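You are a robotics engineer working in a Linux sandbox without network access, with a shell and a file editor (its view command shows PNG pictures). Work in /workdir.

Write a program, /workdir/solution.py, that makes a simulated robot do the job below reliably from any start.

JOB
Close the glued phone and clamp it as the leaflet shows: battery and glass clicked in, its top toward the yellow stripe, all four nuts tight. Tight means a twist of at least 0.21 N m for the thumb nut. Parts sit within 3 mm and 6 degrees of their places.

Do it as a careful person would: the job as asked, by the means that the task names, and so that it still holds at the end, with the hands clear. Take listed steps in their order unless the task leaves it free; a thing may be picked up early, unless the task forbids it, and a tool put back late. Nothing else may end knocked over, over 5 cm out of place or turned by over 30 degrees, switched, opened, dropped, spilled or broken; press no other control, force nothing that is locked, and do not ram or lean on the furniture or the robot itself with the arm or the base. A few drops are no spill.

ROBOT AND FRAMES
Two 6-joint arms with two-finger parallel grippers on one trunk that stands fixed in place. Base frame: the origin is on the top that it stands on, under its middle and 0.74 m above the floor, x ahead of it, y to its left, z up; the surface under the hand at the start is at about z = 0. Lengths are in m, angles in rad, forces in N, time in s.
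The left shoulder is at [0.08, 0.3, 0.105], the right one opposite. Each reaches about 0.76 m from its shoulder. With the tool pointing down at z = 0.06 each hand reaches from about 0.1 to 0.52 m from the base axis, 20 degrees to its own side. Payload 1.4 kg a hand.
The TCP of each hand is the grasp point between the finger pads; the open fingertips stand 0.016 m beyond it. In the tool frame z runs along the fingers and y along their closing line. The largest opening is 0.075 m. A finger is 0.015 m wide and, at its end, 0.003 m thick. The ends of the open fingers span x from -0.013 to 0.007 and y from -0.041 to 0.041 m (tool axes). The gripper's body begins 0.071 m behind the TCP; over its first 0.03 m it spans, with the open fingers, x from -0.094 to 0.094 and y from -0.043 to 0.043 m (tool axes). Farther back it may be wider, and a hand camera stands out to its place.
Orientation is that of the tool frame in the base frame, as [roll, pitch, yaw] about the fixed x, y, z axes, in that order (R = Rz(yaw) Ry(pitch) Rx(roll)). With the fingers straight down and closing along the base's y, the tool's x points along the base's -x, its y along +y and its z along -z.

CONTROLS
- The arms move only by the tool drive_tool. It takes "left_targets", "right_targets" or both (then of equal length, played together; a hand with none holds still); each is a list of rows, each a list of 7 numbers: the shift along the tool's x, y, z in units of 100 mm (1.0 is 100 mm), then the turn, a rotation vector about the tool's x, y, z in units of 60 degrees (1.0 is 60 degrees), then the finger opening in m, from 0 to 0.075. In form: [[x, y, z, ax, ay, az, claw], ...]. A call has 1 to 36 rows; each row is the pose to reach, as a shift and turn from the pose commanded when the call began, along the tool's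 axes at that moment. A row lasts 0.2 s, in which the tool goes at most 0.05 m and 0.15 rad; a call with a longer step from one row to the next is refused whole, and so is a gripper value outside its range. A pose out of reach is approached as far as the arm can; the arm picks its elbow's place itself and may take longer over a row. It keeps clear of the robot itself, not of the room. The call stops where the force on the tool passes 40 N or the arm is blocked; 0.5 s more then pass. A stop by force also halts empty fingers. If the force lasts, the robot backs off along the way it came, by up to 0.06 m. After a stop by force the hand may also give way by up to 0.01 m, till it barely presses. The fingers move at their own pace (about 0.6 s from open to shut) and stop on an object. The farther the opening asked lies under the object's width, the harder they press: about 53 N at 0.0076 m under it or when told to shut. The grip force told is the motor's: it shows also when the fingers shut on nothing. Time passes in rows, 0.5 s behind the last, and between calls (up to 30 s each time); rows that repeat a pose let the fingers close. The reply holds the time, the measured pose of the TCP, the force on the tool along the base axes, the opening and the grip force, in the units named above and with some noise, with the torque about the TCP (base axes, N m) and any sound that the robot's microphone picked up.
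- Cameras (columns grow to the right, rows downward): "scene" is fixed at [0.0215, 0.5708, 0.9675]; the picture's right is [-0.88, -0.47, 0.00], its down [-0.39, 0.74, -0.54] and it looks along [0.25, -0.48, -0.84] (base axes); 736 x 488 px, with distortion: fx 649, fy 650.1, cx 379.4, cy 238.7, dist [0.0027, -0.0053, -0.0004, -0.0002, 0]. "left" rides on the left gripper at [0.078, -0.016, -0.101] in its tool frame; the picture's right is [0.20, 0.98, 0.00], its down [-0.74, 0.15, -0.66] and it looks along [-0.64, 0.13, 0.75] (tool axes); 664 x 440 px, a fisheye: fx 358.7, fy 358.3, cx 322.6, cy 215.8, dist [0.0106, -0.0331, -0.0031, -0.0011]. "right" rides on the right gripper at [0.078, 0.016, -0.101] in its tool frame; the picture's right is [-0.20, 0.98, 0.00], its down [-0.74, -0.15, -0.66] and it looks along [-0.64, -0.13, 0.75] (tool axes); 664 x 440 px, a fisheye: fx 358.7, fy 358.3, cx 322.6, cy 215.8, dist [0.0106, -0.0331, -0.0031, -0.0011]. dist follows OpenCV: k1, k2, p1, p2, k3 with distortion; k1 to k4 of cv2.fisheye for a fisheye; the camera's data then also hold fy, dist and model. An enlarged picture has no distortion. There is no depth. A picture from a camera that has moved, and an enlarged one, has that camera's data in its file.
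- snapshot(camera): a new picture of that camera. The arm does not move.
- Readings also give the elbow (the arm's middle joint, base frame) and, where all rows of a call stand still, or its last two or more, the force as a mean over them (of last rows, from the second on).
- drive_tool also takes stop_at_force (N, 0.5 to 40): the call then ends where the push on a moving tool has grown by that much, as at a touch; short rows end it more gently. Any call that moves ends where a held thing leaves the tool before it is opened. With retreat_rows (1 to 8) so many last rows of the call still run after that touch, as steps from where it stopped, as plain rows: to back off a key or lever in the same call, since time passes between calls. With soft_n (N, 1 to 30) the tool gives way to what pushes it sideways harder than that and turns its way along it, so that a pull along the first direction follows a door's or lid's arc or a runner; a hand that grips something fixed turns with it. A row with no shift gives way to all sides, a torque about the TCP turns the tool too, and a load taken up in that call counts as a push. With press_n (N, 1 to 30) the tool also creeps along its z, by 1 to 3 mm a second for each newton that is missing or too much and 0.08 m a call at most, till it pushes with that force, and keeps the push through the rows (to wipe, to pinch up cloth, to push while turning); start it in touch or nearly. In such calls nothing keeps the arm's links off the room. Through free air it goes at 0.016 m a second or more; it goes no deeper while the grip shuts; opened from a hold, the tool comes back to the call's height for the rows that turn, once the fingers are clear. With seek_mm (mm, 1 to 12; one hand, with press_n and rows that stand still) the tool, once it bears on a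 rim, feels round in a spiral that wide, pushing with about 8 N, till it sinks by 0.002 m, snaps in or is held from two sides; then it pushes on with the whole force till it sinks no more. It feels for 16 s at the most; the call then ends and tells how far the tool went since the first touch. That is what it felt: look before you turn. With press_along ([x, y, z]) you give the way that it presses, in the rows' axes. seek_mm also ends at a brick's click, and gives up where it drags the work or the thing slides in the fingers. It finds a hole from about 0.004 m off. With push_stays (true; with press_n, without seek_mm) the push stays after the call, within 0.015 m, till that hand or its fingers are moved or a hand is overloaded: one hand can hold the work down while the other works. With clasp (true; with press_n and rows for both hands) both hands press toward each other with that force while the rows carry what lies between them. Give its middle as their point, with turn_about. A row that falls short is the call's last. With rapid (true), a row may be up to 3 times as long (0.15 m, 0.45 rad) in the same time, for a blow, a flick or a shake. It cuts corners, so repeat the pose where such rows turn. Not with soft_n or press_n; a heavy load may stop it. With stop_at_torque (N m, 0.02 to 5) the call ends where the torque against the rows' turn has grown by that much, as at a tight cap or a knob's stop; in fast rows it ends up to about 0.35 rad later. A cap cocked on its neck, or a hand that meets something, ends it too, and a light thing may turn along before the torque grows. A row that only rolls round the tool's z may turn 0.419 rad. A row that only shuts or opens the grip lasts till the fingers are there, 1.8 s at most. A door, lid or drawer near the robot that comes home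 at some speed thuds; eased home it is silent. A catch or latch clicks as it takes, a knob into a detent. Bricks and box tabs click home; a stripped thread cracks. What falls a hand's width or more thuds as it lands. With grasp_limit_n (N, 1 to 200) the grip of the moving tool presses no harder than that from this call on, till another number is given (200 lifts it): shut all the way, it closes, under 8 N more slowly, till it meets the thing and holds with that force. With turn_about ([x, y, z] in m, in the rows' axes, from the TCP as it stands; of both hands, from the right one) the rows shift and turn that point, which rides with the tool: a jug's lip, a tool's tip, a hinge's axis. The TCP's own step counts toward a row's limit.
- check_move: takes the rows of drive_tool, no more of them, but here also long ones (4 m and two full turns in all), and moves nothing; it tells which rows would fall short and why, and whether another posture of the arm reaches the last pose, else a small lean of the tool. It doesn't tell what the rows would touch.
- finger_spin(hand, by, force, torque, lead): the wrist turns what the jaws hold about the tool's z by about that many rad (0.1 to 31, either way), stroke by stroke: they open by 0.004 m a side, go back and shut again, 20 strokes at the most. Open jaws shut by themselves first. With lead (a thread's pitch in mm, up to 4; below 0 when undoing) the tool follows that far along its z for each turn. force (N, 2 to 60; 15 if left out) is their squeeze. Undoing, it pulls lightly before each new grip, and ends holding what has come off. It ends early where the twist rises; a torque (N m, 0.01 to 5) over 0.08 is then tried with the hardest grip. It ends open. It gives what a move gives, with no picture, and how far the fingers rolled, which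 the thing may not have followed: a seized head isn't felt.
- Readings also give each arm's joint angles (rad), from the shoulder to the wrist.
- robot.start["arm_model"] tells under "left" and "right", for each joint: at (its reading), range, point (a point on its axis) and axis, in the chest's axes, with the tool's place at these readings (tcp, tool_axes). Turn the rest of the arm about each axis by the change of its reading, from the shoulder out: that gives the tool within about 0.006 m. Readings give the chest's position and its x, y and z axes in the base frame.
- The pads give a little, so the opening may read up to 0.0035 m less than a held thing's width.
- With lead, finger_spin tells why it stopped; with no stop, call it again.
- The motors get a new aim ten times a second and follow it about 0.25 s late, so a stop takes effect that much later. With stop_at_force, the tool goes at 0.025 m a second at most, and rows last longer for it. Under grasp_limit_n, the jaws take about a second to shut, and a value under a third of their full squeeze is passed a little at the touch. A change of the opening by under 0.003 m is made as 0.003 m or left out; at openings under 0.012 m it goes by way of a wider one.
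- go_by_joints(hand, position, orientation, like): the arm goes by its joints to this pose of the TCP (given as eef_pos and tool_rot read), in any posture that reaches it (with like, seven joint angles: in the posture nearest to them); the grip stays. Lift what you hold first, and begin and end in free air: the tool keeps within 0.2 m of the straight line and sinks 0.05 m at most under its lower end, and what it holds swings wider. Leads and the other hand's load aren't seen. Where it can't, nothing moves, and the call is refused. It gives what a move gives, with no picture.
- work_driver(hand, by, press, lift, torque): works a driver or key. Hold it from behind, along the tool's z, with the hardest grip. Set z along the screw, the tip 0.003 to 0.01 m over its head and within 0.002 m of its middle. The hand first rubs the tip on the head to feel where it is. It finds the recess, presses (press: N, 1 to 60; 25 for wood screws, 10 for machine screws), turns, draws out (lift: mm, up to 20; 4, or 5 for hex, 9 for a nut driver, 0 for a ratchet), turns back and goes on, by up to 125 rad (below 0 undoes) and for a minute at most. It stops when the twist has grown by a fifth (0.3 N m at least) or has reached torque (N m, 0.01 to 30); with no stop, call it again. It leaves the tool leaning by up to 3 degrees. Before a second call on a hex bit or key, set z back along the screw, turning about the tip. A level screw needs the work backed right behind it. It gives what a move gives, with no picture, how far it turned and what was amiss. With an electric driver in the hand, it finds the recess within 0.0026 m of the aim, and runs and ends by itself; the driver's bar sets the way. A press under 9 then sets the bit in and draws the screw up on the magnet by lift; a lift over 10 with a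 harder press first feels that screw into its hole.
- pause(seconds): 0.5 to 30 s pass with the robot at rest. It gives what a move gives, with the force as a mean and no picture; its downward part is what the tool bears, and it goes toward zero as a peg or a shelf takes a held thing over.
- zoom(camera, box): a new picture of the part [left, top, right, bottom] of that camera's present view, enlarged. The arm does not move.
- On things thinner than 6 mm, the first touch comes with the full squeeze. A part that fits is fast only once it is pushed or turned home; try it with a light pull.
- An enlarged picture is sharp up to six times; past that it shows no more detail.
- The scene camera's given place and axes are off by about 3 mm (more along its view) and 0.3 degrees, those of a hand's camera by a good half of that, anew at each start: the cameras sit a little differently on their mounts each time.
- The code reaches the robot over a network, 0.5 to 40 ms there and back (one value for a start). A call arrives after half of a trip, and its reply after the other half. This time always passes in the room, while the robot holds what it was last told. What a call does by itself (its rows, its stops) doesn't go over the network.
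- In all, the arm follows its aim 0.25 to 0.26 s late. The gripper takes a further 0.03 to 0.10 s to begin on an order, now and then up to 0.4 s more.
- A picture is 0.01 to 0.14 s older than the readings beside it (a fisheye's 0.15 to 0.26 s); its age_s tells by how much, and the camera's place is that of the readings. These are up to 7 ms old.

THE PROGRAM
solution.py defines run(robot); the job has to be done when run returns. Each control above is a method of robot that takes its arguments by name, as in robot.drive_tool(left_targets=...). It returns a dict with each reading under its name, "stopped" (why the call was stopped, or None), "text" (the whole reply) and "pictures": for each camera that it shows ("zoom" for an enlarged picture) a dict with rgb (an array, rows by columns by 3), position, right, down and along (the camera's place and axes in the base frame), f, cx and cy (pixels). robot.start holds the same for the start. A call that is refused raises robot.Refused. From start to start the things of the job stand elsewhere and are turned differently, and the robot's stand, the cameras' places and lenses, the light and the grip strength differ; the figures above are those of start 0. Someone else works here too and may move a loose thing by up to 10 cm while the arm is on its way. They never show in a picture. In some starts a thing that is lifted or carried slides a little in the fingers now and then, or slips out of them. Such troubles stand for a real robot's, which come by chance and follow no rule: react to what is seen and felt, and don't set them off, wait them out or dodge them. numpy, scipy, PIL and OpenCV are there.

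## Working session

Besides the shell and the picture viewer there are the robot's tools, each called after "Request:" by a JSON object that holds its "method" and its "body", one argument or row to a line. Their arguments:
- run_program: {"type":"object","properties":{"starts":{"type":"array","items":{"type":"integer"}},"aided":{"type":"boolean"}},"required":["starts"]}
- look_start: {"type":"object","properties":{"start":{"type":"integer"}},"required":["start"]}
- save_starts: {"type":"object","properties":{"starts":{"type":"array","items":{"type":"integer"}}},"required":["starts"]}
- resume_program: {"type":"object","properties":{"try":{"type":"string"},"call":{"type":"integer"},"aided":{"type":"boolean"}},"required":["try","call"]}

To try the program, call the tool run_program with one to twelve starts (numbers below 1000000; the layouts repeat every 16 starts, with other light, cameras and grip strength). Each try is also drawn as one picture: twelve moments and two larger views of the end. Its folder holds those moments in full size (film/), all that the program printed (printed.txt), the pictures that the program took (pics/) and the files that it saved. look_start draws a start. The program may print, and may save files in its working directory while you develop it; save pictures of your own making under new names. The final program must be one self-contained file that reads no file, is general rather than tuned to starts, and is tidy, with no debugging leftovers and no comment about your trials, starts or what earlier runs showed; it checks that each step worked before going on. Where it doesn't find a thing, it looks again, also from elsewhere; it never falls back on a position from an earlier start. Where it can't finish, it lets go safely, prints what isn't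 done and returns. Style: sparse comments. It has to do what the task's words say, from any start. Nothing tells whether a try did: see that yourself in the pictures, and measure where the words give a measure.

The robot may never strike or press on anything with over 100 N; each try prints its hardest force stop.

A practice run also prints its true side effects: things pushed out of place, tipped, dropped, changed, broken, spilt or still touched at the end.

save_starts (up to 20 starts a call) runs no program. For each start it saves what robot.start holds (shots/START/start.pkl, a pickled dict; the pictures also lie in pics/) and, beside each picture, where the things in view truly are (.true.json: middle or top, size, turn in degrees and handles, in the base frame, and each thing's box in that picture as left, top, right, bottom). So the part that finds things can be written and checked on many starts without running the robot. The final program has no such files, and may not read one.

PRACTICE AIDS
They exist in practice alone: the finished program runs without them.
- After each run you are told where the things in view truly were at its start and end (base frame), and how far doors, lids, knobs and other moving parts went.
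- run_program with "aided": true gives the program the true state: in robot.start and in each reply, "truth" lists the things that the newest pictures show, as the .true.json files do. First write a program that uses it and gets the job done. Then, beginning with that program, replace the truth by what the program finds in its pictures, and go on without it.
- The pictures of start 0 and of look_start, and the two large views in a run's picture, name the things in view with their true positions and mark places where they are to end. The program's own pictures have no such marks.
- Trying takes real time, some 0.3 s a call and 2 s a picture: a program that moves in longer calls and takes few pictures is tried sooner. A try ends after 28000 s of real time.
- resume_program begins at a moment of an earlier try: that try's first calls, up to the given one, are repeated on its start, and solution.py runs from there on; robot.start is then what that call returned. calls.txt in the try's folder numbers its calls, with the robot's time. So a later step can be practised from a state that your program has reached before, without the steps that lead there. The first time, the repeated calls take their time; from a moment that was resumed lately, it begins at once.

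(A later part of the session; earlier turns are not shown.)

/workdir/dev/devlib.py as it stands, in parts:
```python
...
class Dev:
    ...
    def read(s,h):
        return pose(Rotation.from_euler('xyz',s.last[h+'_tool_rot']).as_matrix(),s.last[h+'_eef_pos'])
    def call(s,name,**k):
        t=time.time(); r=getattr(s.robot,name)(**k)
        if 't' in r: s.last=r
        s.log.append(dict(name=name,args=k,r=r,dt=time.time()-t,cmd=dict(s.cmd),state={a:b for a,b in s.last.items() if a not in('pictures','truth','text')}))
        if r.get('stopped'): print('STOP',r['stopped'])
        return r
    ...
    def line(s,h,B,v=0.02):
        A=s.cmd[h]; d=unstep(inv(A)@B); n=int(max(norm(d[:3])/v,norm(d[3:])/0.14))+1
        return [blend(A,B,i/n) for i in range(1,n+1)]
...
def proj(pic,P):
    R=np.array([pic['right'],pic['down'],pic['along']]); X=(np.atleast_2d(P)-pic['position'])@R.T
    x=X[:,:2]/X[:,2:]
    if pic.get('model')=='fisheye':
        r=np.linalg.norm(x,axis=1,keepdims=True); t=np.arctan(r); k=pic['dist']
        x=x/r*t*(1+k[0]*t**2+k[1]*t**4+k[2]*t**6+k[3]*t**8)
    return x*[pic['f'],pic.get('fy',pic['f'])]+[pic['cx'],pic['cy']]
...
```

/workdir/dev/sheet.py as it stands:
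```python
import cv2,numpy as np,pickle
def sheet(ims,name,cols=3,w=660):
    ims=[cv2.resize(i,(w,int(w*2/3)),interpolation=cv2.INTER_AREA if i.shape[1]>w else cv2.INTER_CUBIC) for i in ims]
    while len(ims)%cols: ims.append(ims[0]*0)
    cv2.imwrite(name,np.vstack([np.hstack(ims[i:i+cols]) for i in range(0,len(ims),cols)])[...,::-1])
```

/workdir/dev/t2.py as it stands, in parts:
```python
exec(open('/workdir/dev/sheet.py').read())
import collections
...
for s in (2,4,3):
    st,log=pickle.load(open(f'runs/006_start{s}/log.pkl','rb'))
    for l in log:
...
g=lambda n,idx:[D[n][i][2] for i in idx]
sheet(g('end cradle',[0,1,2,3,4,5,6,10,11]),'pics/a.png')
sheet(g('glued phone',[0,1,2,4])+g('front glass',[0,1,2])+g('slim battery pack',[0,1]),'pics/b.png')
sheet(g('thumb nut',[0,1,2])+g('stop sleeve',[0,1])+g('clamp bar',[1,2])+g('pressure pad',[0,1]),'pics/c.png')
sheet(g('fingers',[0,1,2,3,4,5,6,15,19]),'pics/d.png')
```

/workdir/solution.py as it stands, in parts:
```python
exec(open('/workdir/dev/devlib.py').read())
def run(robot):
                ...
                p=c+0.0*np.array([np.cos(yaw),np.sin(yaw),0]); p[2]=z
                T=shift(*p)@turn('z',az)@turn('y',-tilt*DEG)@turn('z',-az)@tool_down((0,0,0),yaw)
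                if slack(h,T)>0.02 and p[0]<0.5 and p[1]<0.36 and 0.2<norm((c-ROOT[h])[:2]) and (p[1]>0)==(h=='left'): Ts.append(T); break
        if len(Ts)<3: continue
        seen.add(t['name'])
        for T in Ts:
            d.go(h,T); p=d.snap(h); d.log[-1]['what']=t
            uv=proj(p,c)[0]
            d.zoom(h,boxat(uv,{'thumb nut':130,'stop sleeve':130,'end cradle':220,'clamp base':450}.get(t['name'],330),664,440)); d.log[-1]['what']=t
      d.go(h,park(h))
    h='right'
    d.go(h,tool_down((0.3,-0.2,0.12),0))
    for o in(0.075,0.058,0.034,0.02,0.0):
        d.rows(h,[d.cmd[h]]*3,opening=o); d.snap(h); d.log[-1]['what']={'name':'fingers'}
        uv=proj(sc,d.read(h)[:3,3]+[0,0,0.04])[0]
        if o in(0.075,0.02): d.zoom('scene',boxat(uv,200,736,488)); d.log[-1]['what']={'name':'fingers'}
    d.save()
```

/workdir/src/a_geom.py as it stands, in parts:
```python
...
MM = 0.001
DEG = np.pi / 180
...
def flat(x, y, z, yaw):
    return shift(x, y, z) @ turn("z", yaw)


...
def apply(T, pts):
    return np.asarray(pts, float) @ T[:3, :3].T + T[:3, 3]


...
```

View /workdir/pics/a.png

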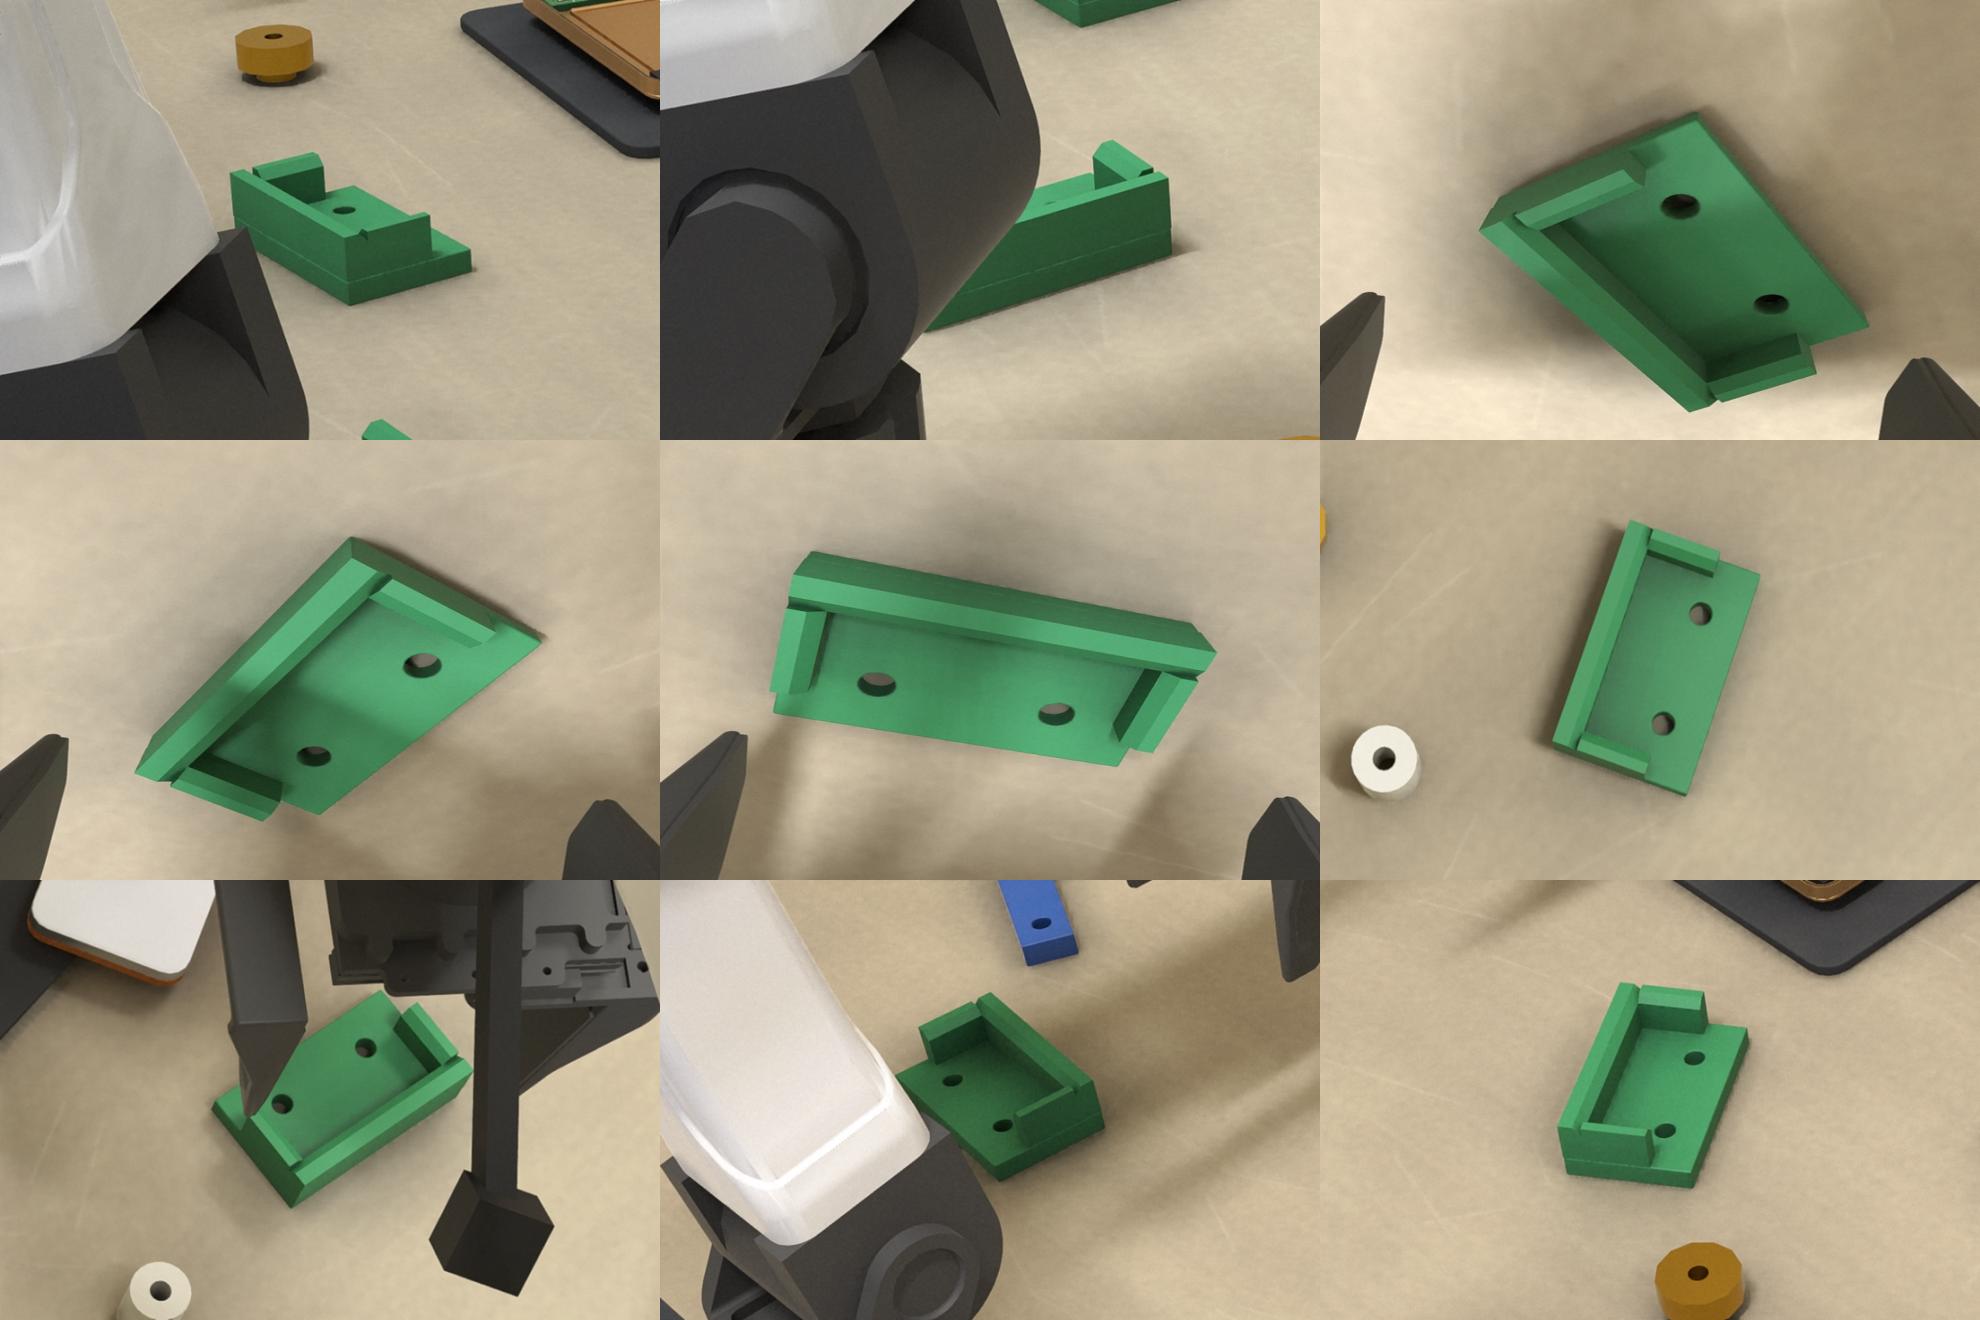

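View /workdir/pics/b.png

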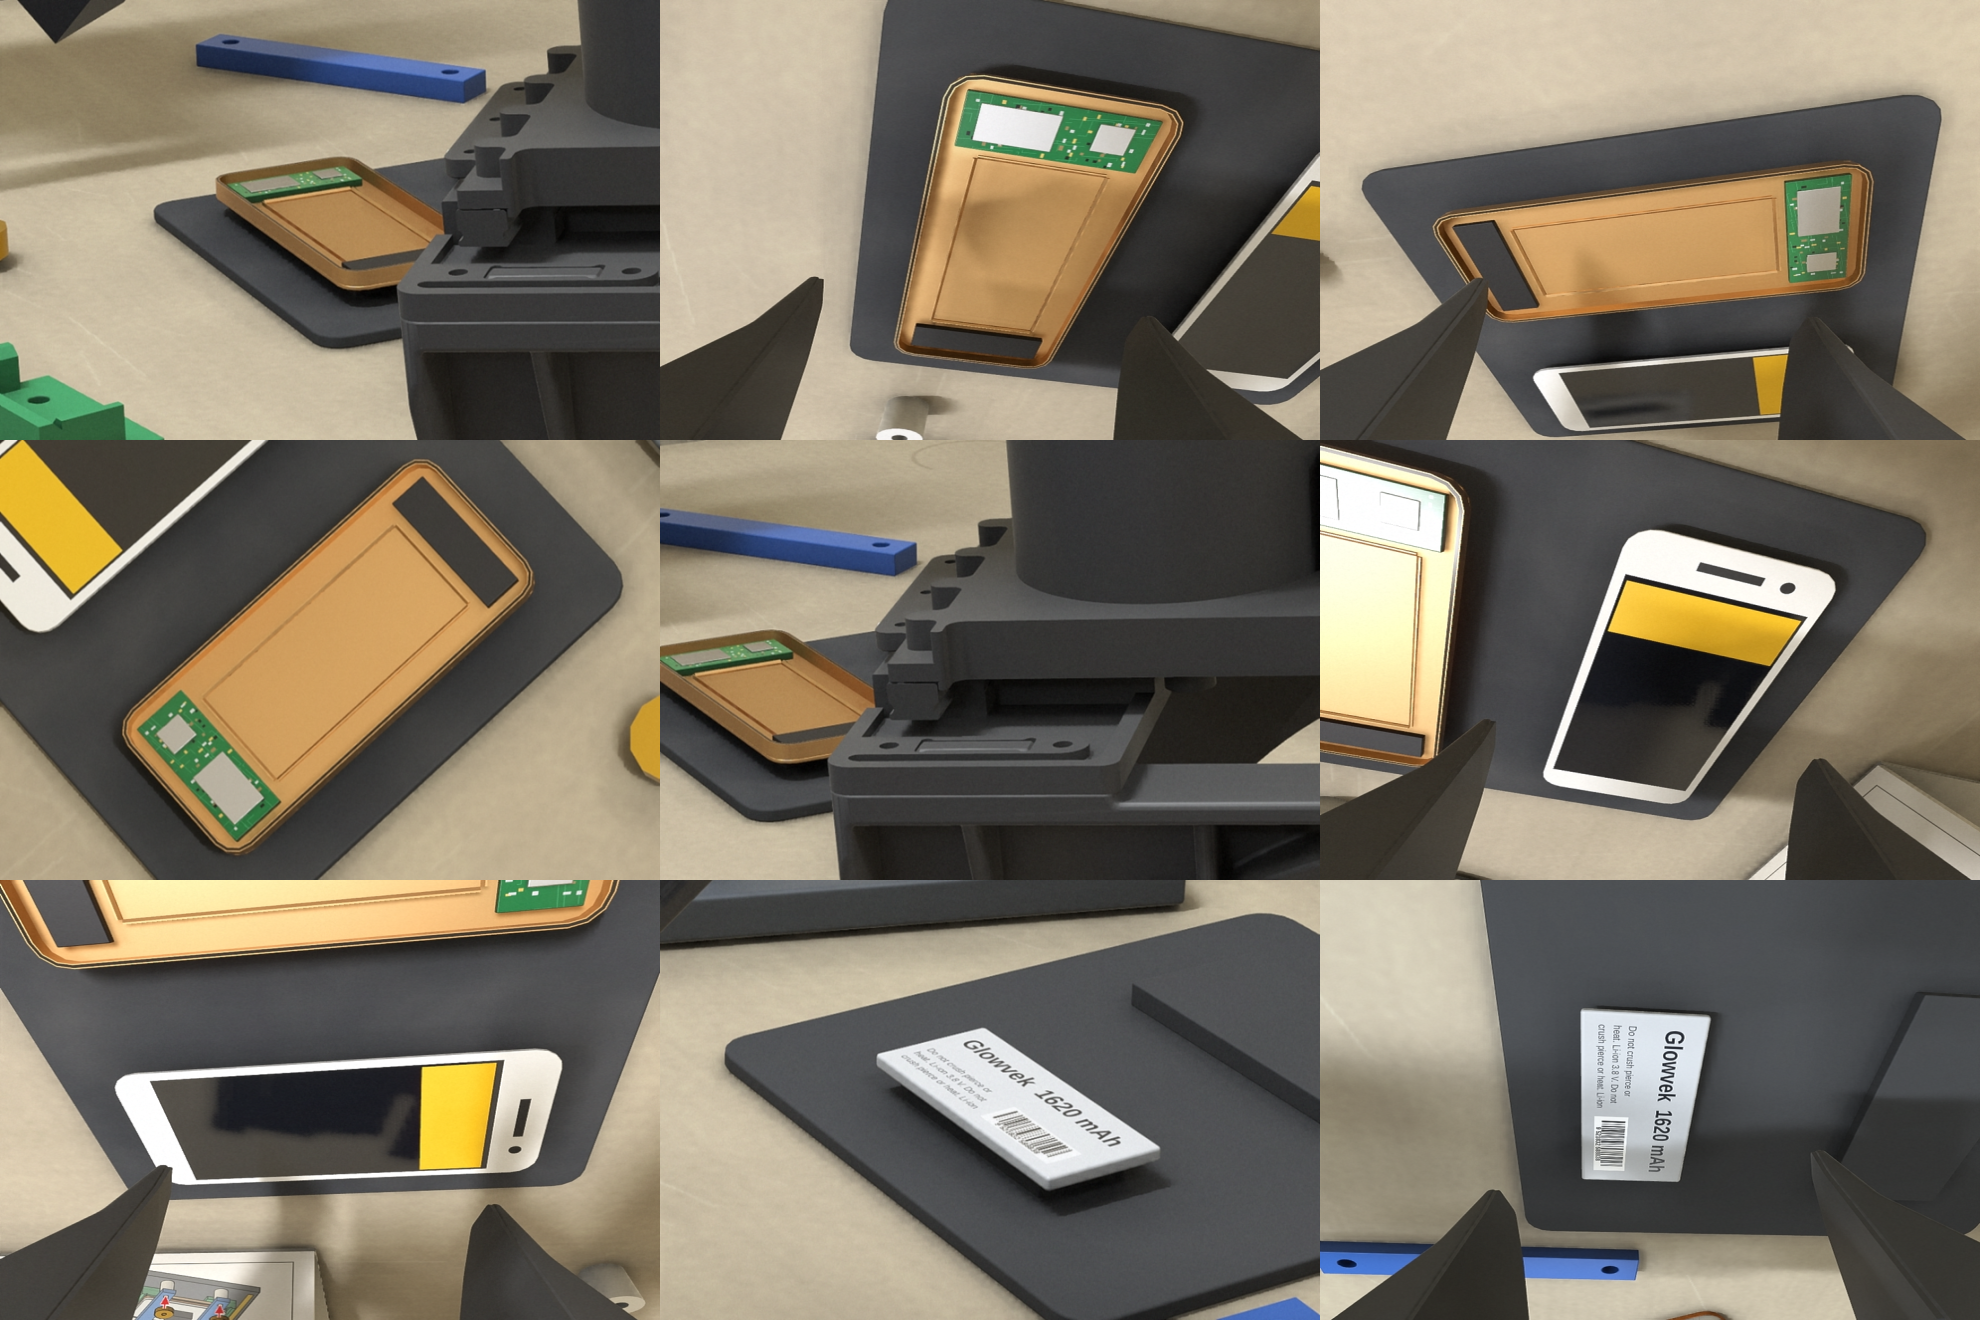

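View /workdir/pics/c.png

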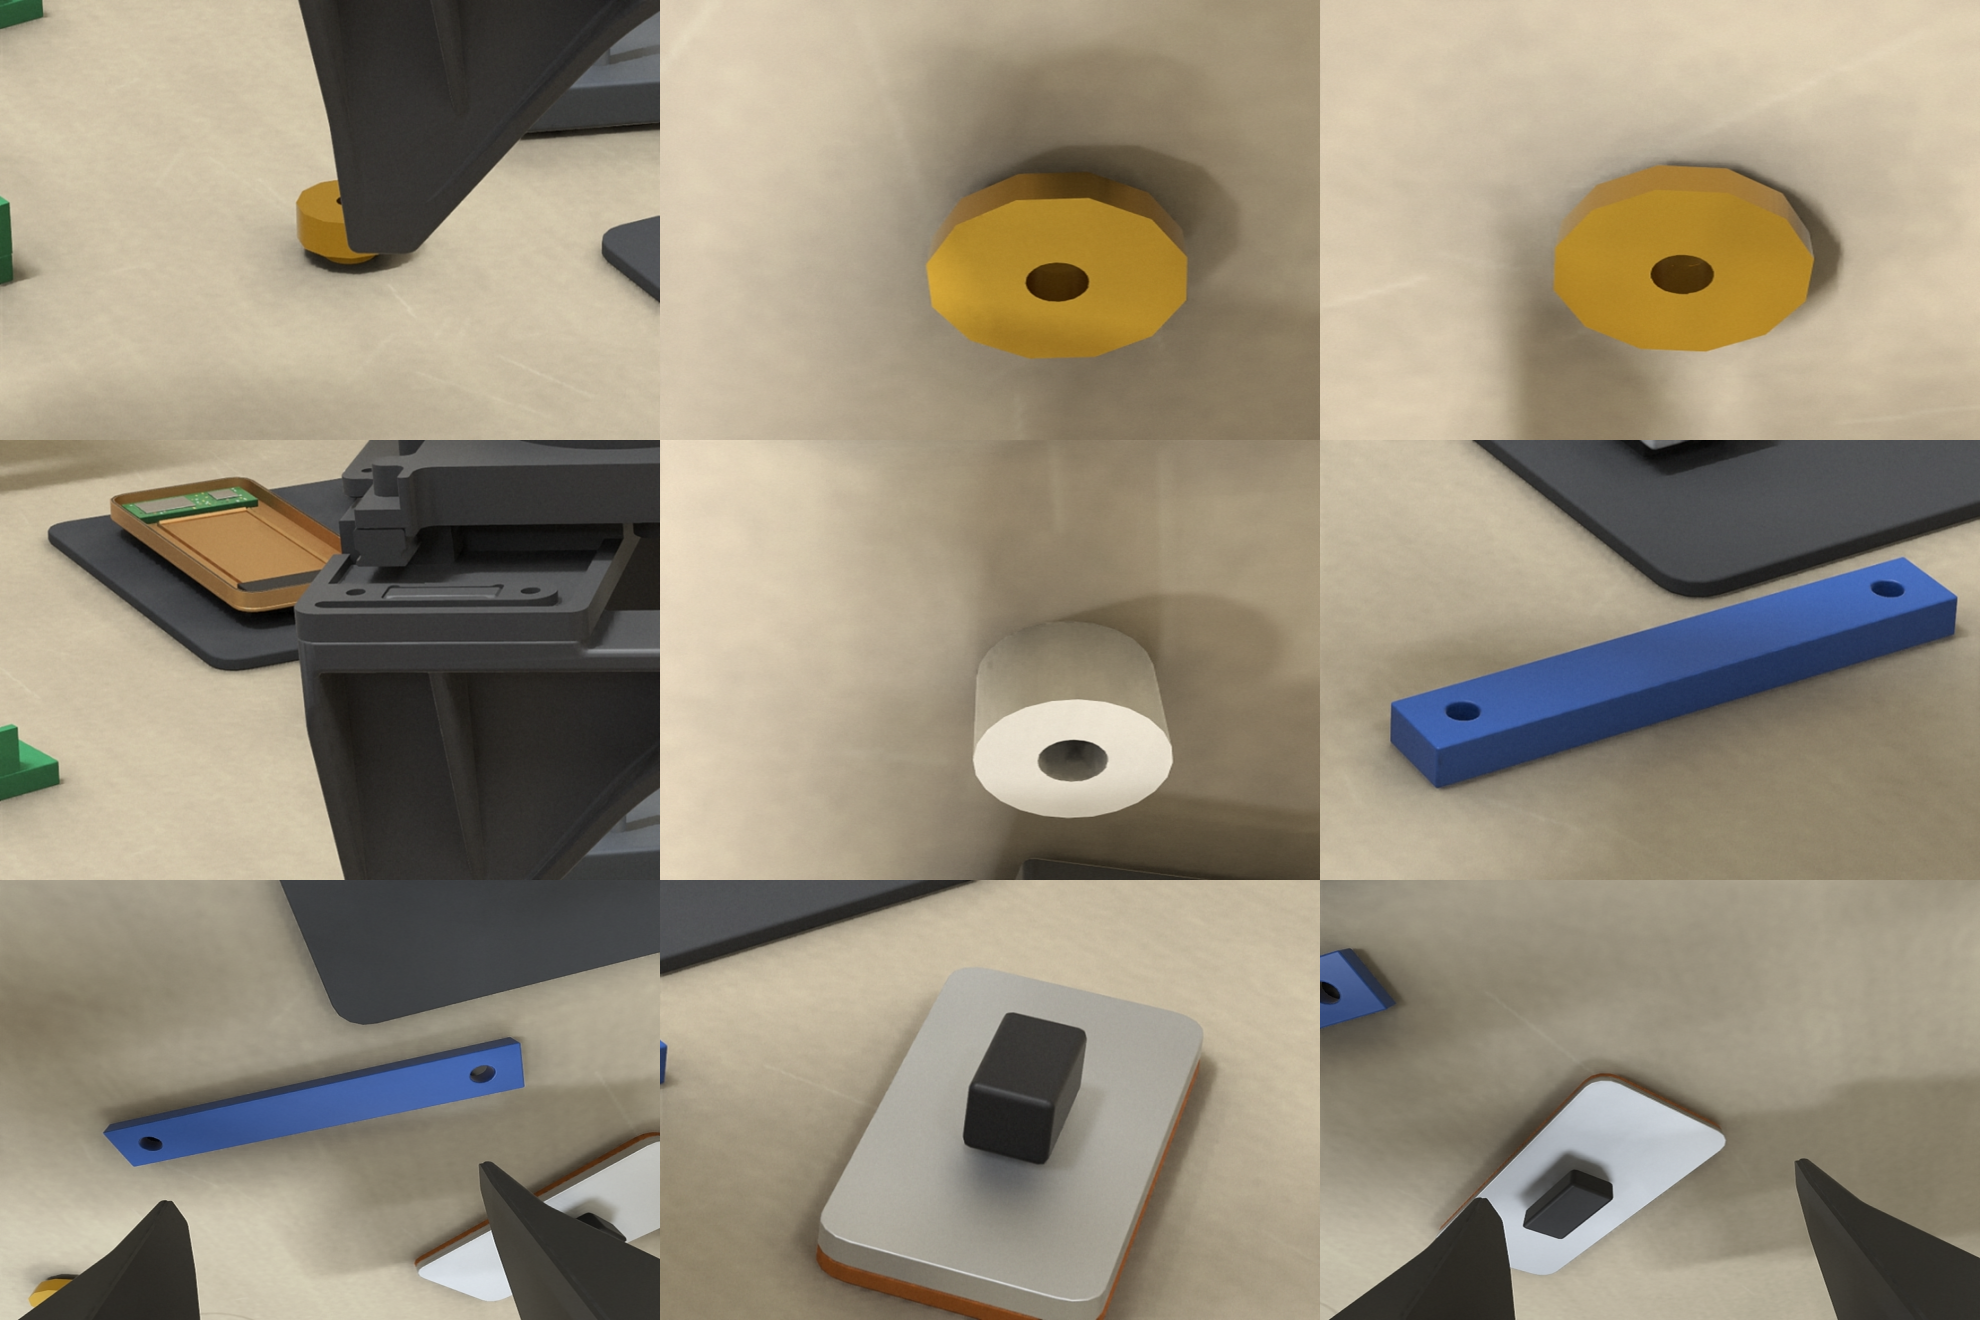

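View /workdir/pics/d.png

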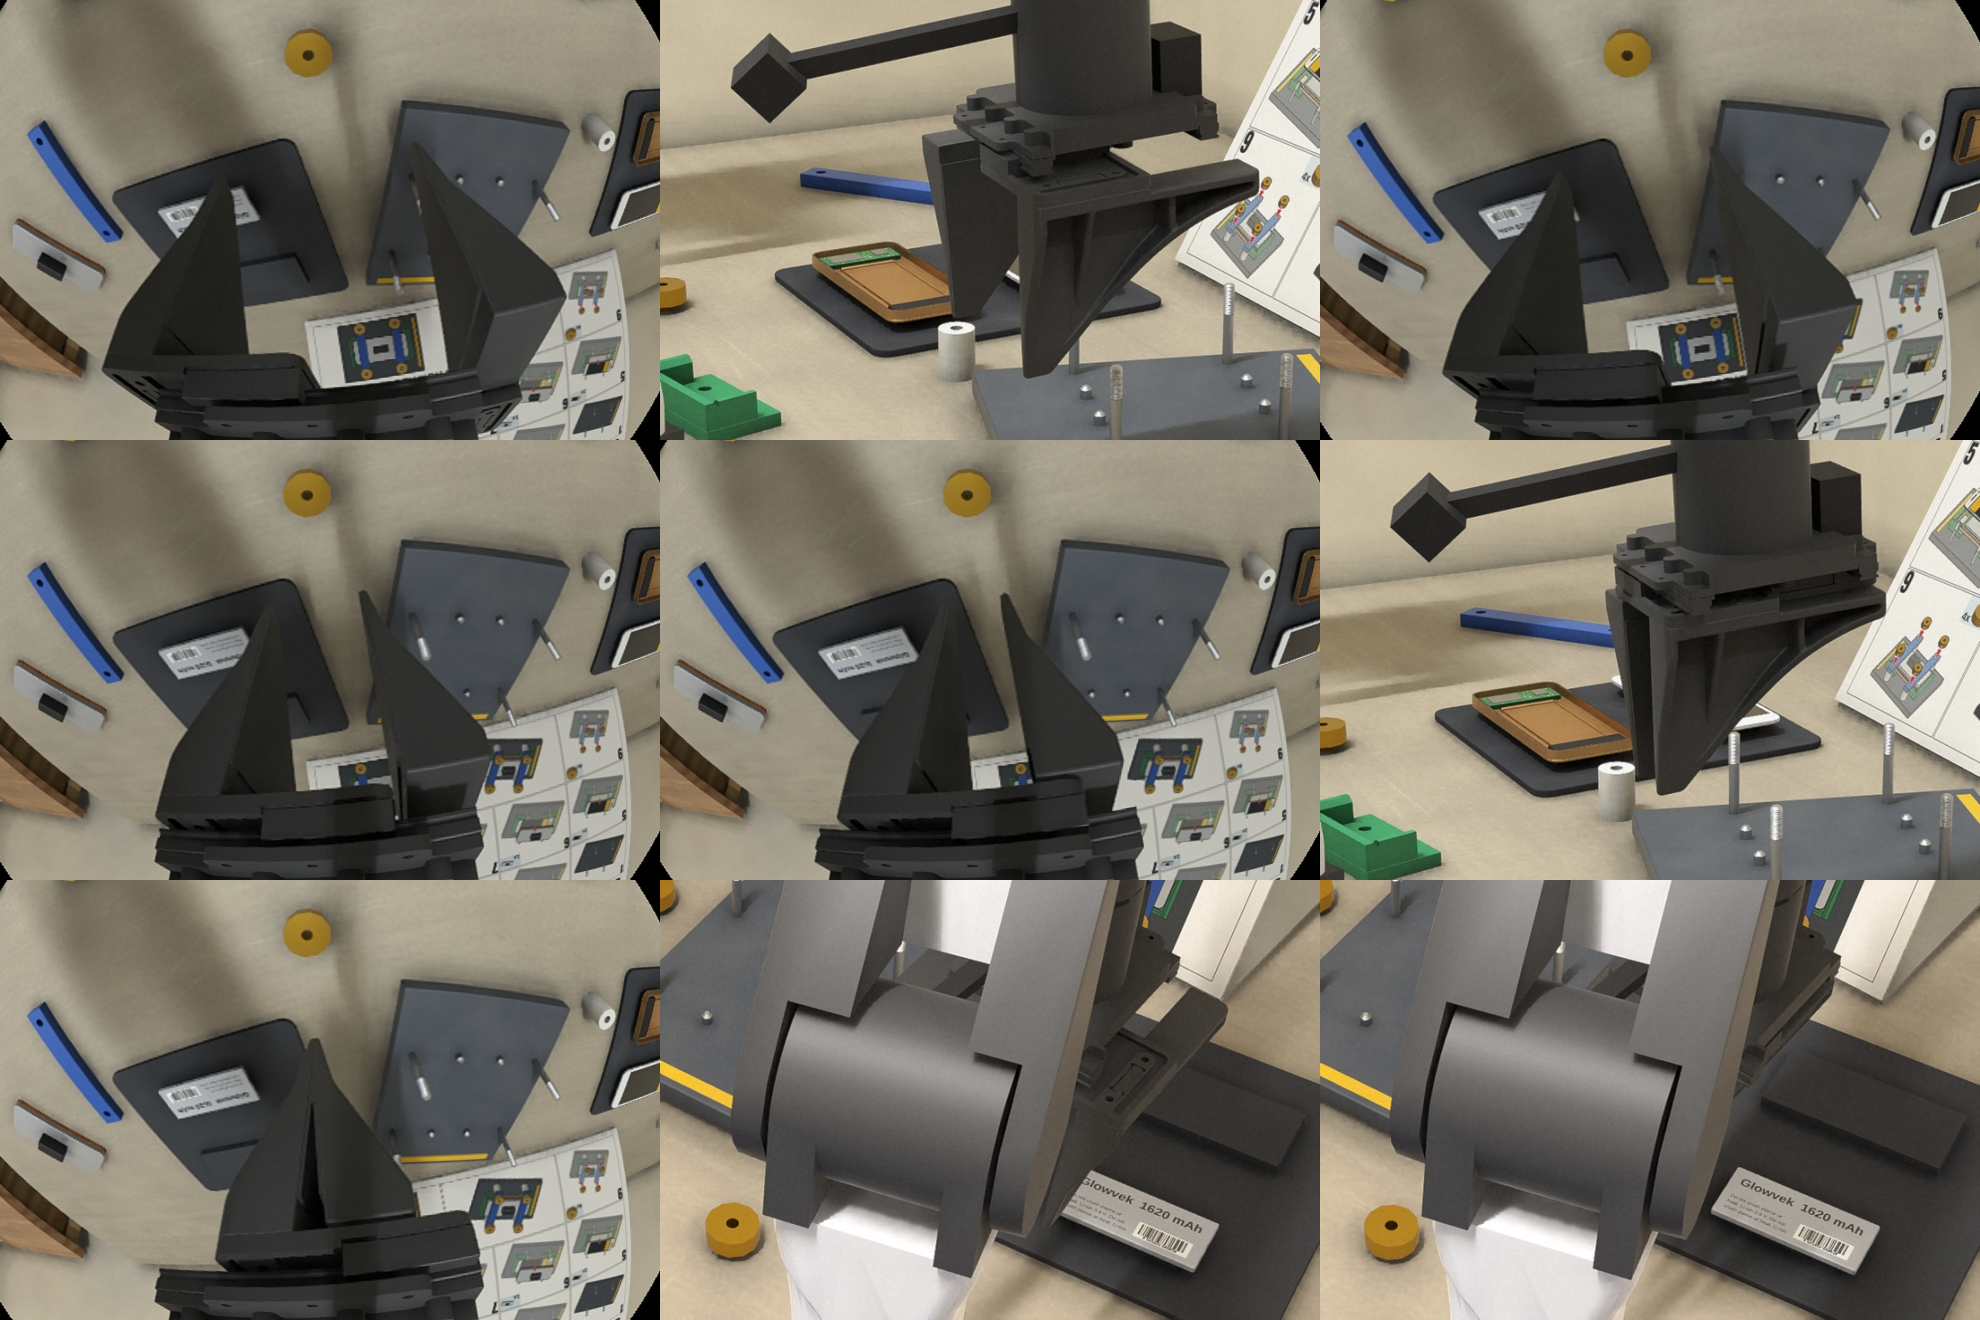

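```bash
cd /workdir; cat > dev/t3.py <<'E'
exec(open('/workdir/dev/devlib.py').read())
exec(open('/workdir/dev/sheet.py').read())
import collections
D=collections.defaultdict(list)
for s in (2,4,3):
    st,log=pickle.load(open(f'runs/006_start{s}/log.pkl','rb'))
    for l in log:
        if 'what' in l and l['name']=='zoom':
            D[l['what']['name']].append((s,l['args'],l['r']['pictures']['zoom'],l['what']))
for i in (1,2): 
    a=D['thumb nut'][i]; print(a[1],a[2]['rgb'].shape,{k:v for k,v in a[2].items() if k!='rgb'})
def rect(n,i,z,hx,hy,k,dx=0,dy=0):
    s,a,p,t=D[n][i]; T=flat(*t['centre'][:2],0,t['yaw']*DEG)
    X,Y=np.meshgrid(np.arange(-hx,hx,1/k),np.arange(hy,-hy,-1/k))
    uv=proj(p,apply(T,np.c_[X.ravel()+dx,Y.ravel()+dy,0*X.ravel()+z]*MM)).reshape(*X.shape,2).astype('f4')
    im=cv2.remap(p['rgb'],uv,None,cv2.INTER_CUBIC)
    for x in range(-hx//10*10+10,hx,10):
        cv2.line(im,(int((x+hx)*k),0),(int((x+hx)*k),8),(255,0,0)); cv2.putText(im,str(x),(int((x+hx)*k)-8,20),0,.35,(255,0,0))
    return im
A=rect('clamp base',4,12,100,75,5); B=rect('glued phone',4,15,70,35,10)
C=rect('end cradle',5,7,30,40,9)
im=np.zeros((1480,1560,3),'u1'); im[:750,:1000]=A; im[760:1460,:1400]=B; im[:720,1010:1550]=C
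cv2.imwrite('pics/a.png',im[...,::-1])
E
python3 dev/t3.py
```

```text
{'camera': 'left', 'box': [257, 67, 387, 153]} (664, 664, 3) {'position': array([0.2529, 0.2899, 0.1859]), 'right': array([ 0.9876,  0.1571, -0.007 ]), 'down': array([ 0.1236, -0.7477,  0.6525]), 'along': array([ 0.0973, -0.6452, -0.7578]), 'f': 1706.3, 'cx': 335.3, 'cy': 863.2, 'age_s': 0.199}
{'camera': 'left', 'box': [257, 70, 387, 156]} (664, 664, 3) {'position': array([0.1847, 0.2286, 0.1851]), 'right': array([0.2079, 0.9781, 0.0023]), 'down': array([ 0.7393, -0.1587,  0.6544]), 'along': array([ 0.6404, -0.1345, -0.7561]), 'f': 1712.2, 'cx': 334.9, 'cy': 848.9, 'age_s': 0.198}
```

View /workdir/pics/a.png

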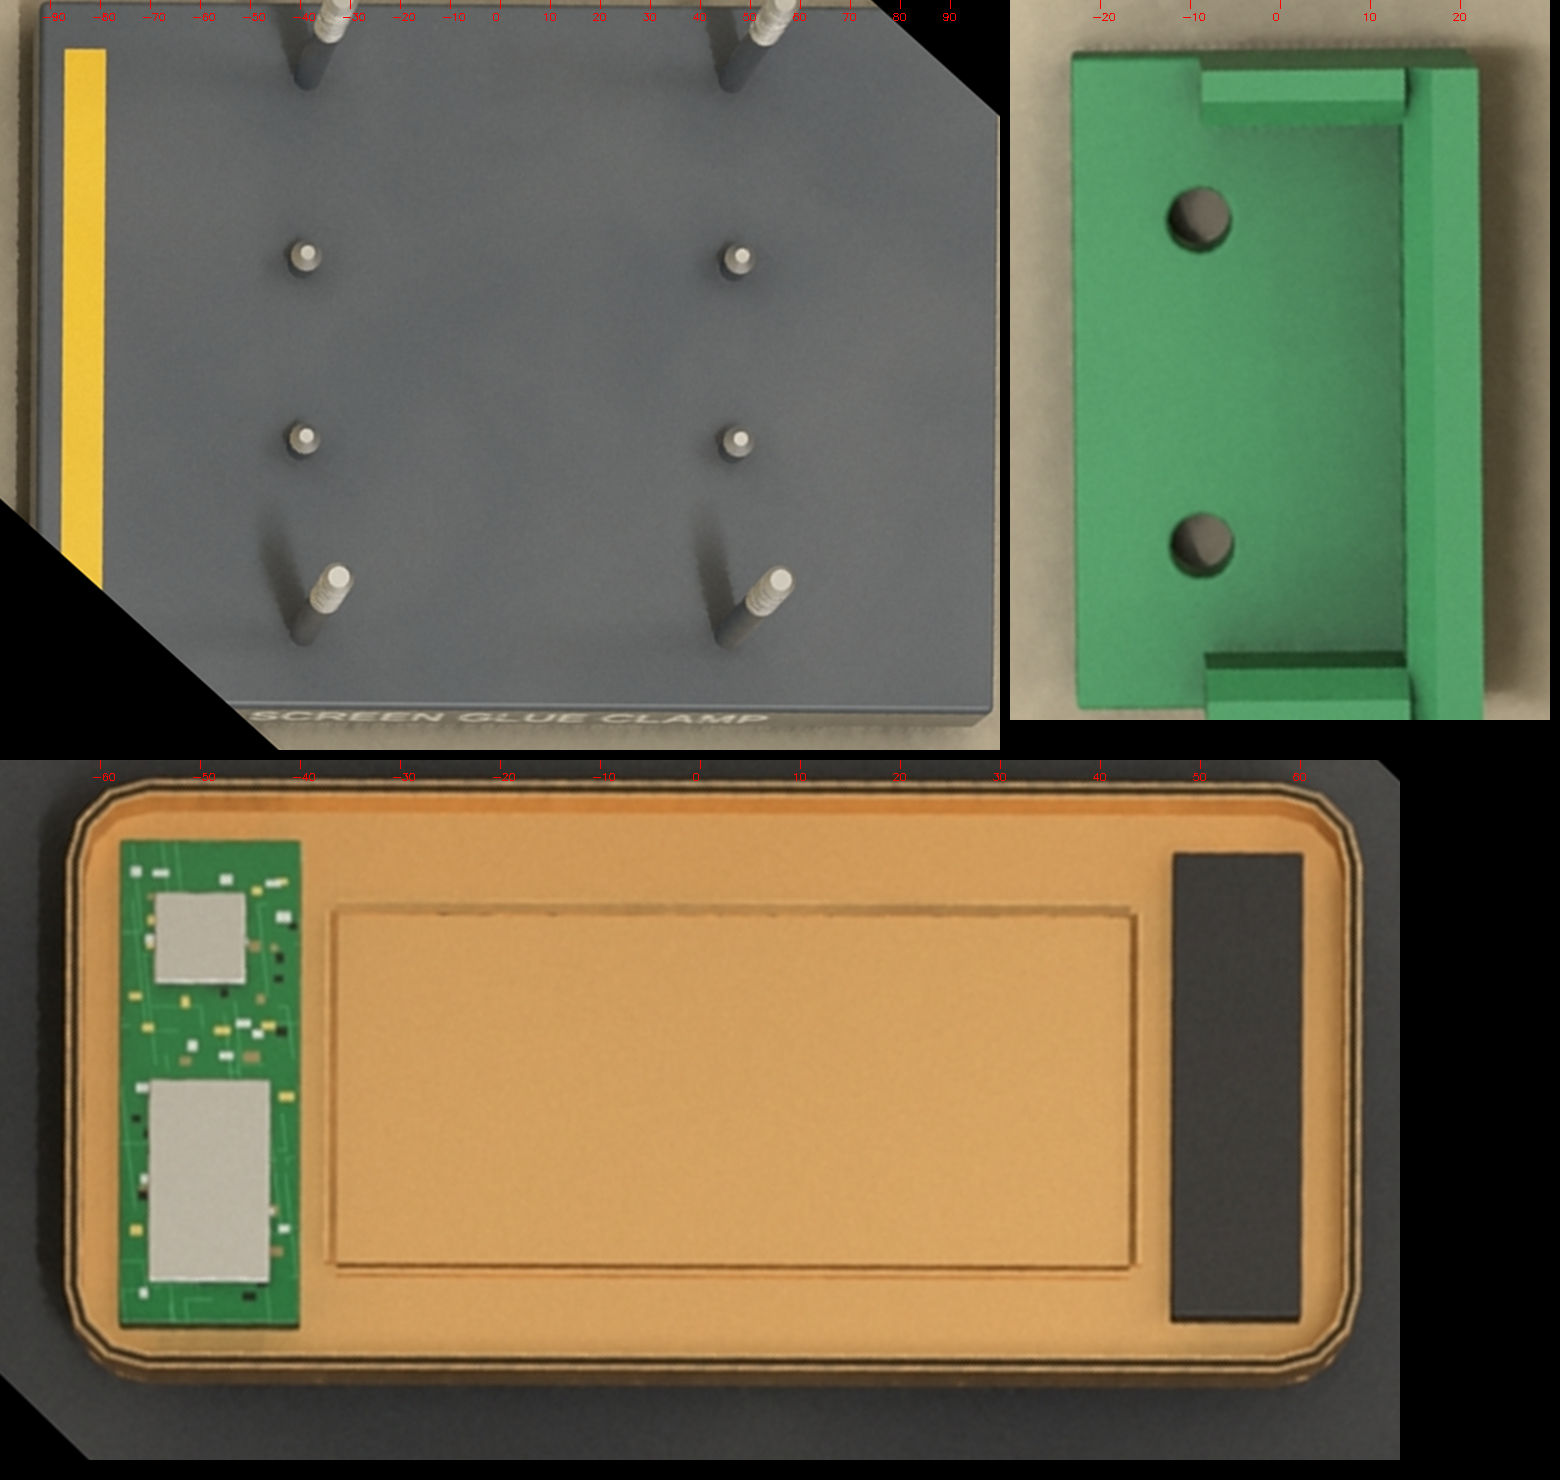

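```bash
cd /workdir; cat > dev/t4.py <<'E'
exec(open('/workdir/dev/t3.py').read().split('for i in (1,2)')[0])
exec('def rect'+open('/workdir/dev/t3.py').read().split('def rect')[1].split('A=rect')[0])
im=np.zeros((1150,1500,3),'u1')
im[:486,:736]=D['clamp base'][0][2]['rgb']
im[:486,750:1486]=cv2.resize(D['clamp base'][0][2]['rgb'][130:373,200:568],None,fx=2,fy=2,interpolation=cv2.INTER_CUBIC)
im[486:1150,:664]=D['clamp base'][6][2]['rgb']
im[486:806,750:1450]=rect('front glass',2,16,70,32,5)
im[810:1130,750:1450]=rect('pressure pad',4,12,70,32,5)
cv2.imwrite('pics/a.png',im[...,::-1])
E
python3 dev/t4.py
```

```text
(no output)
```

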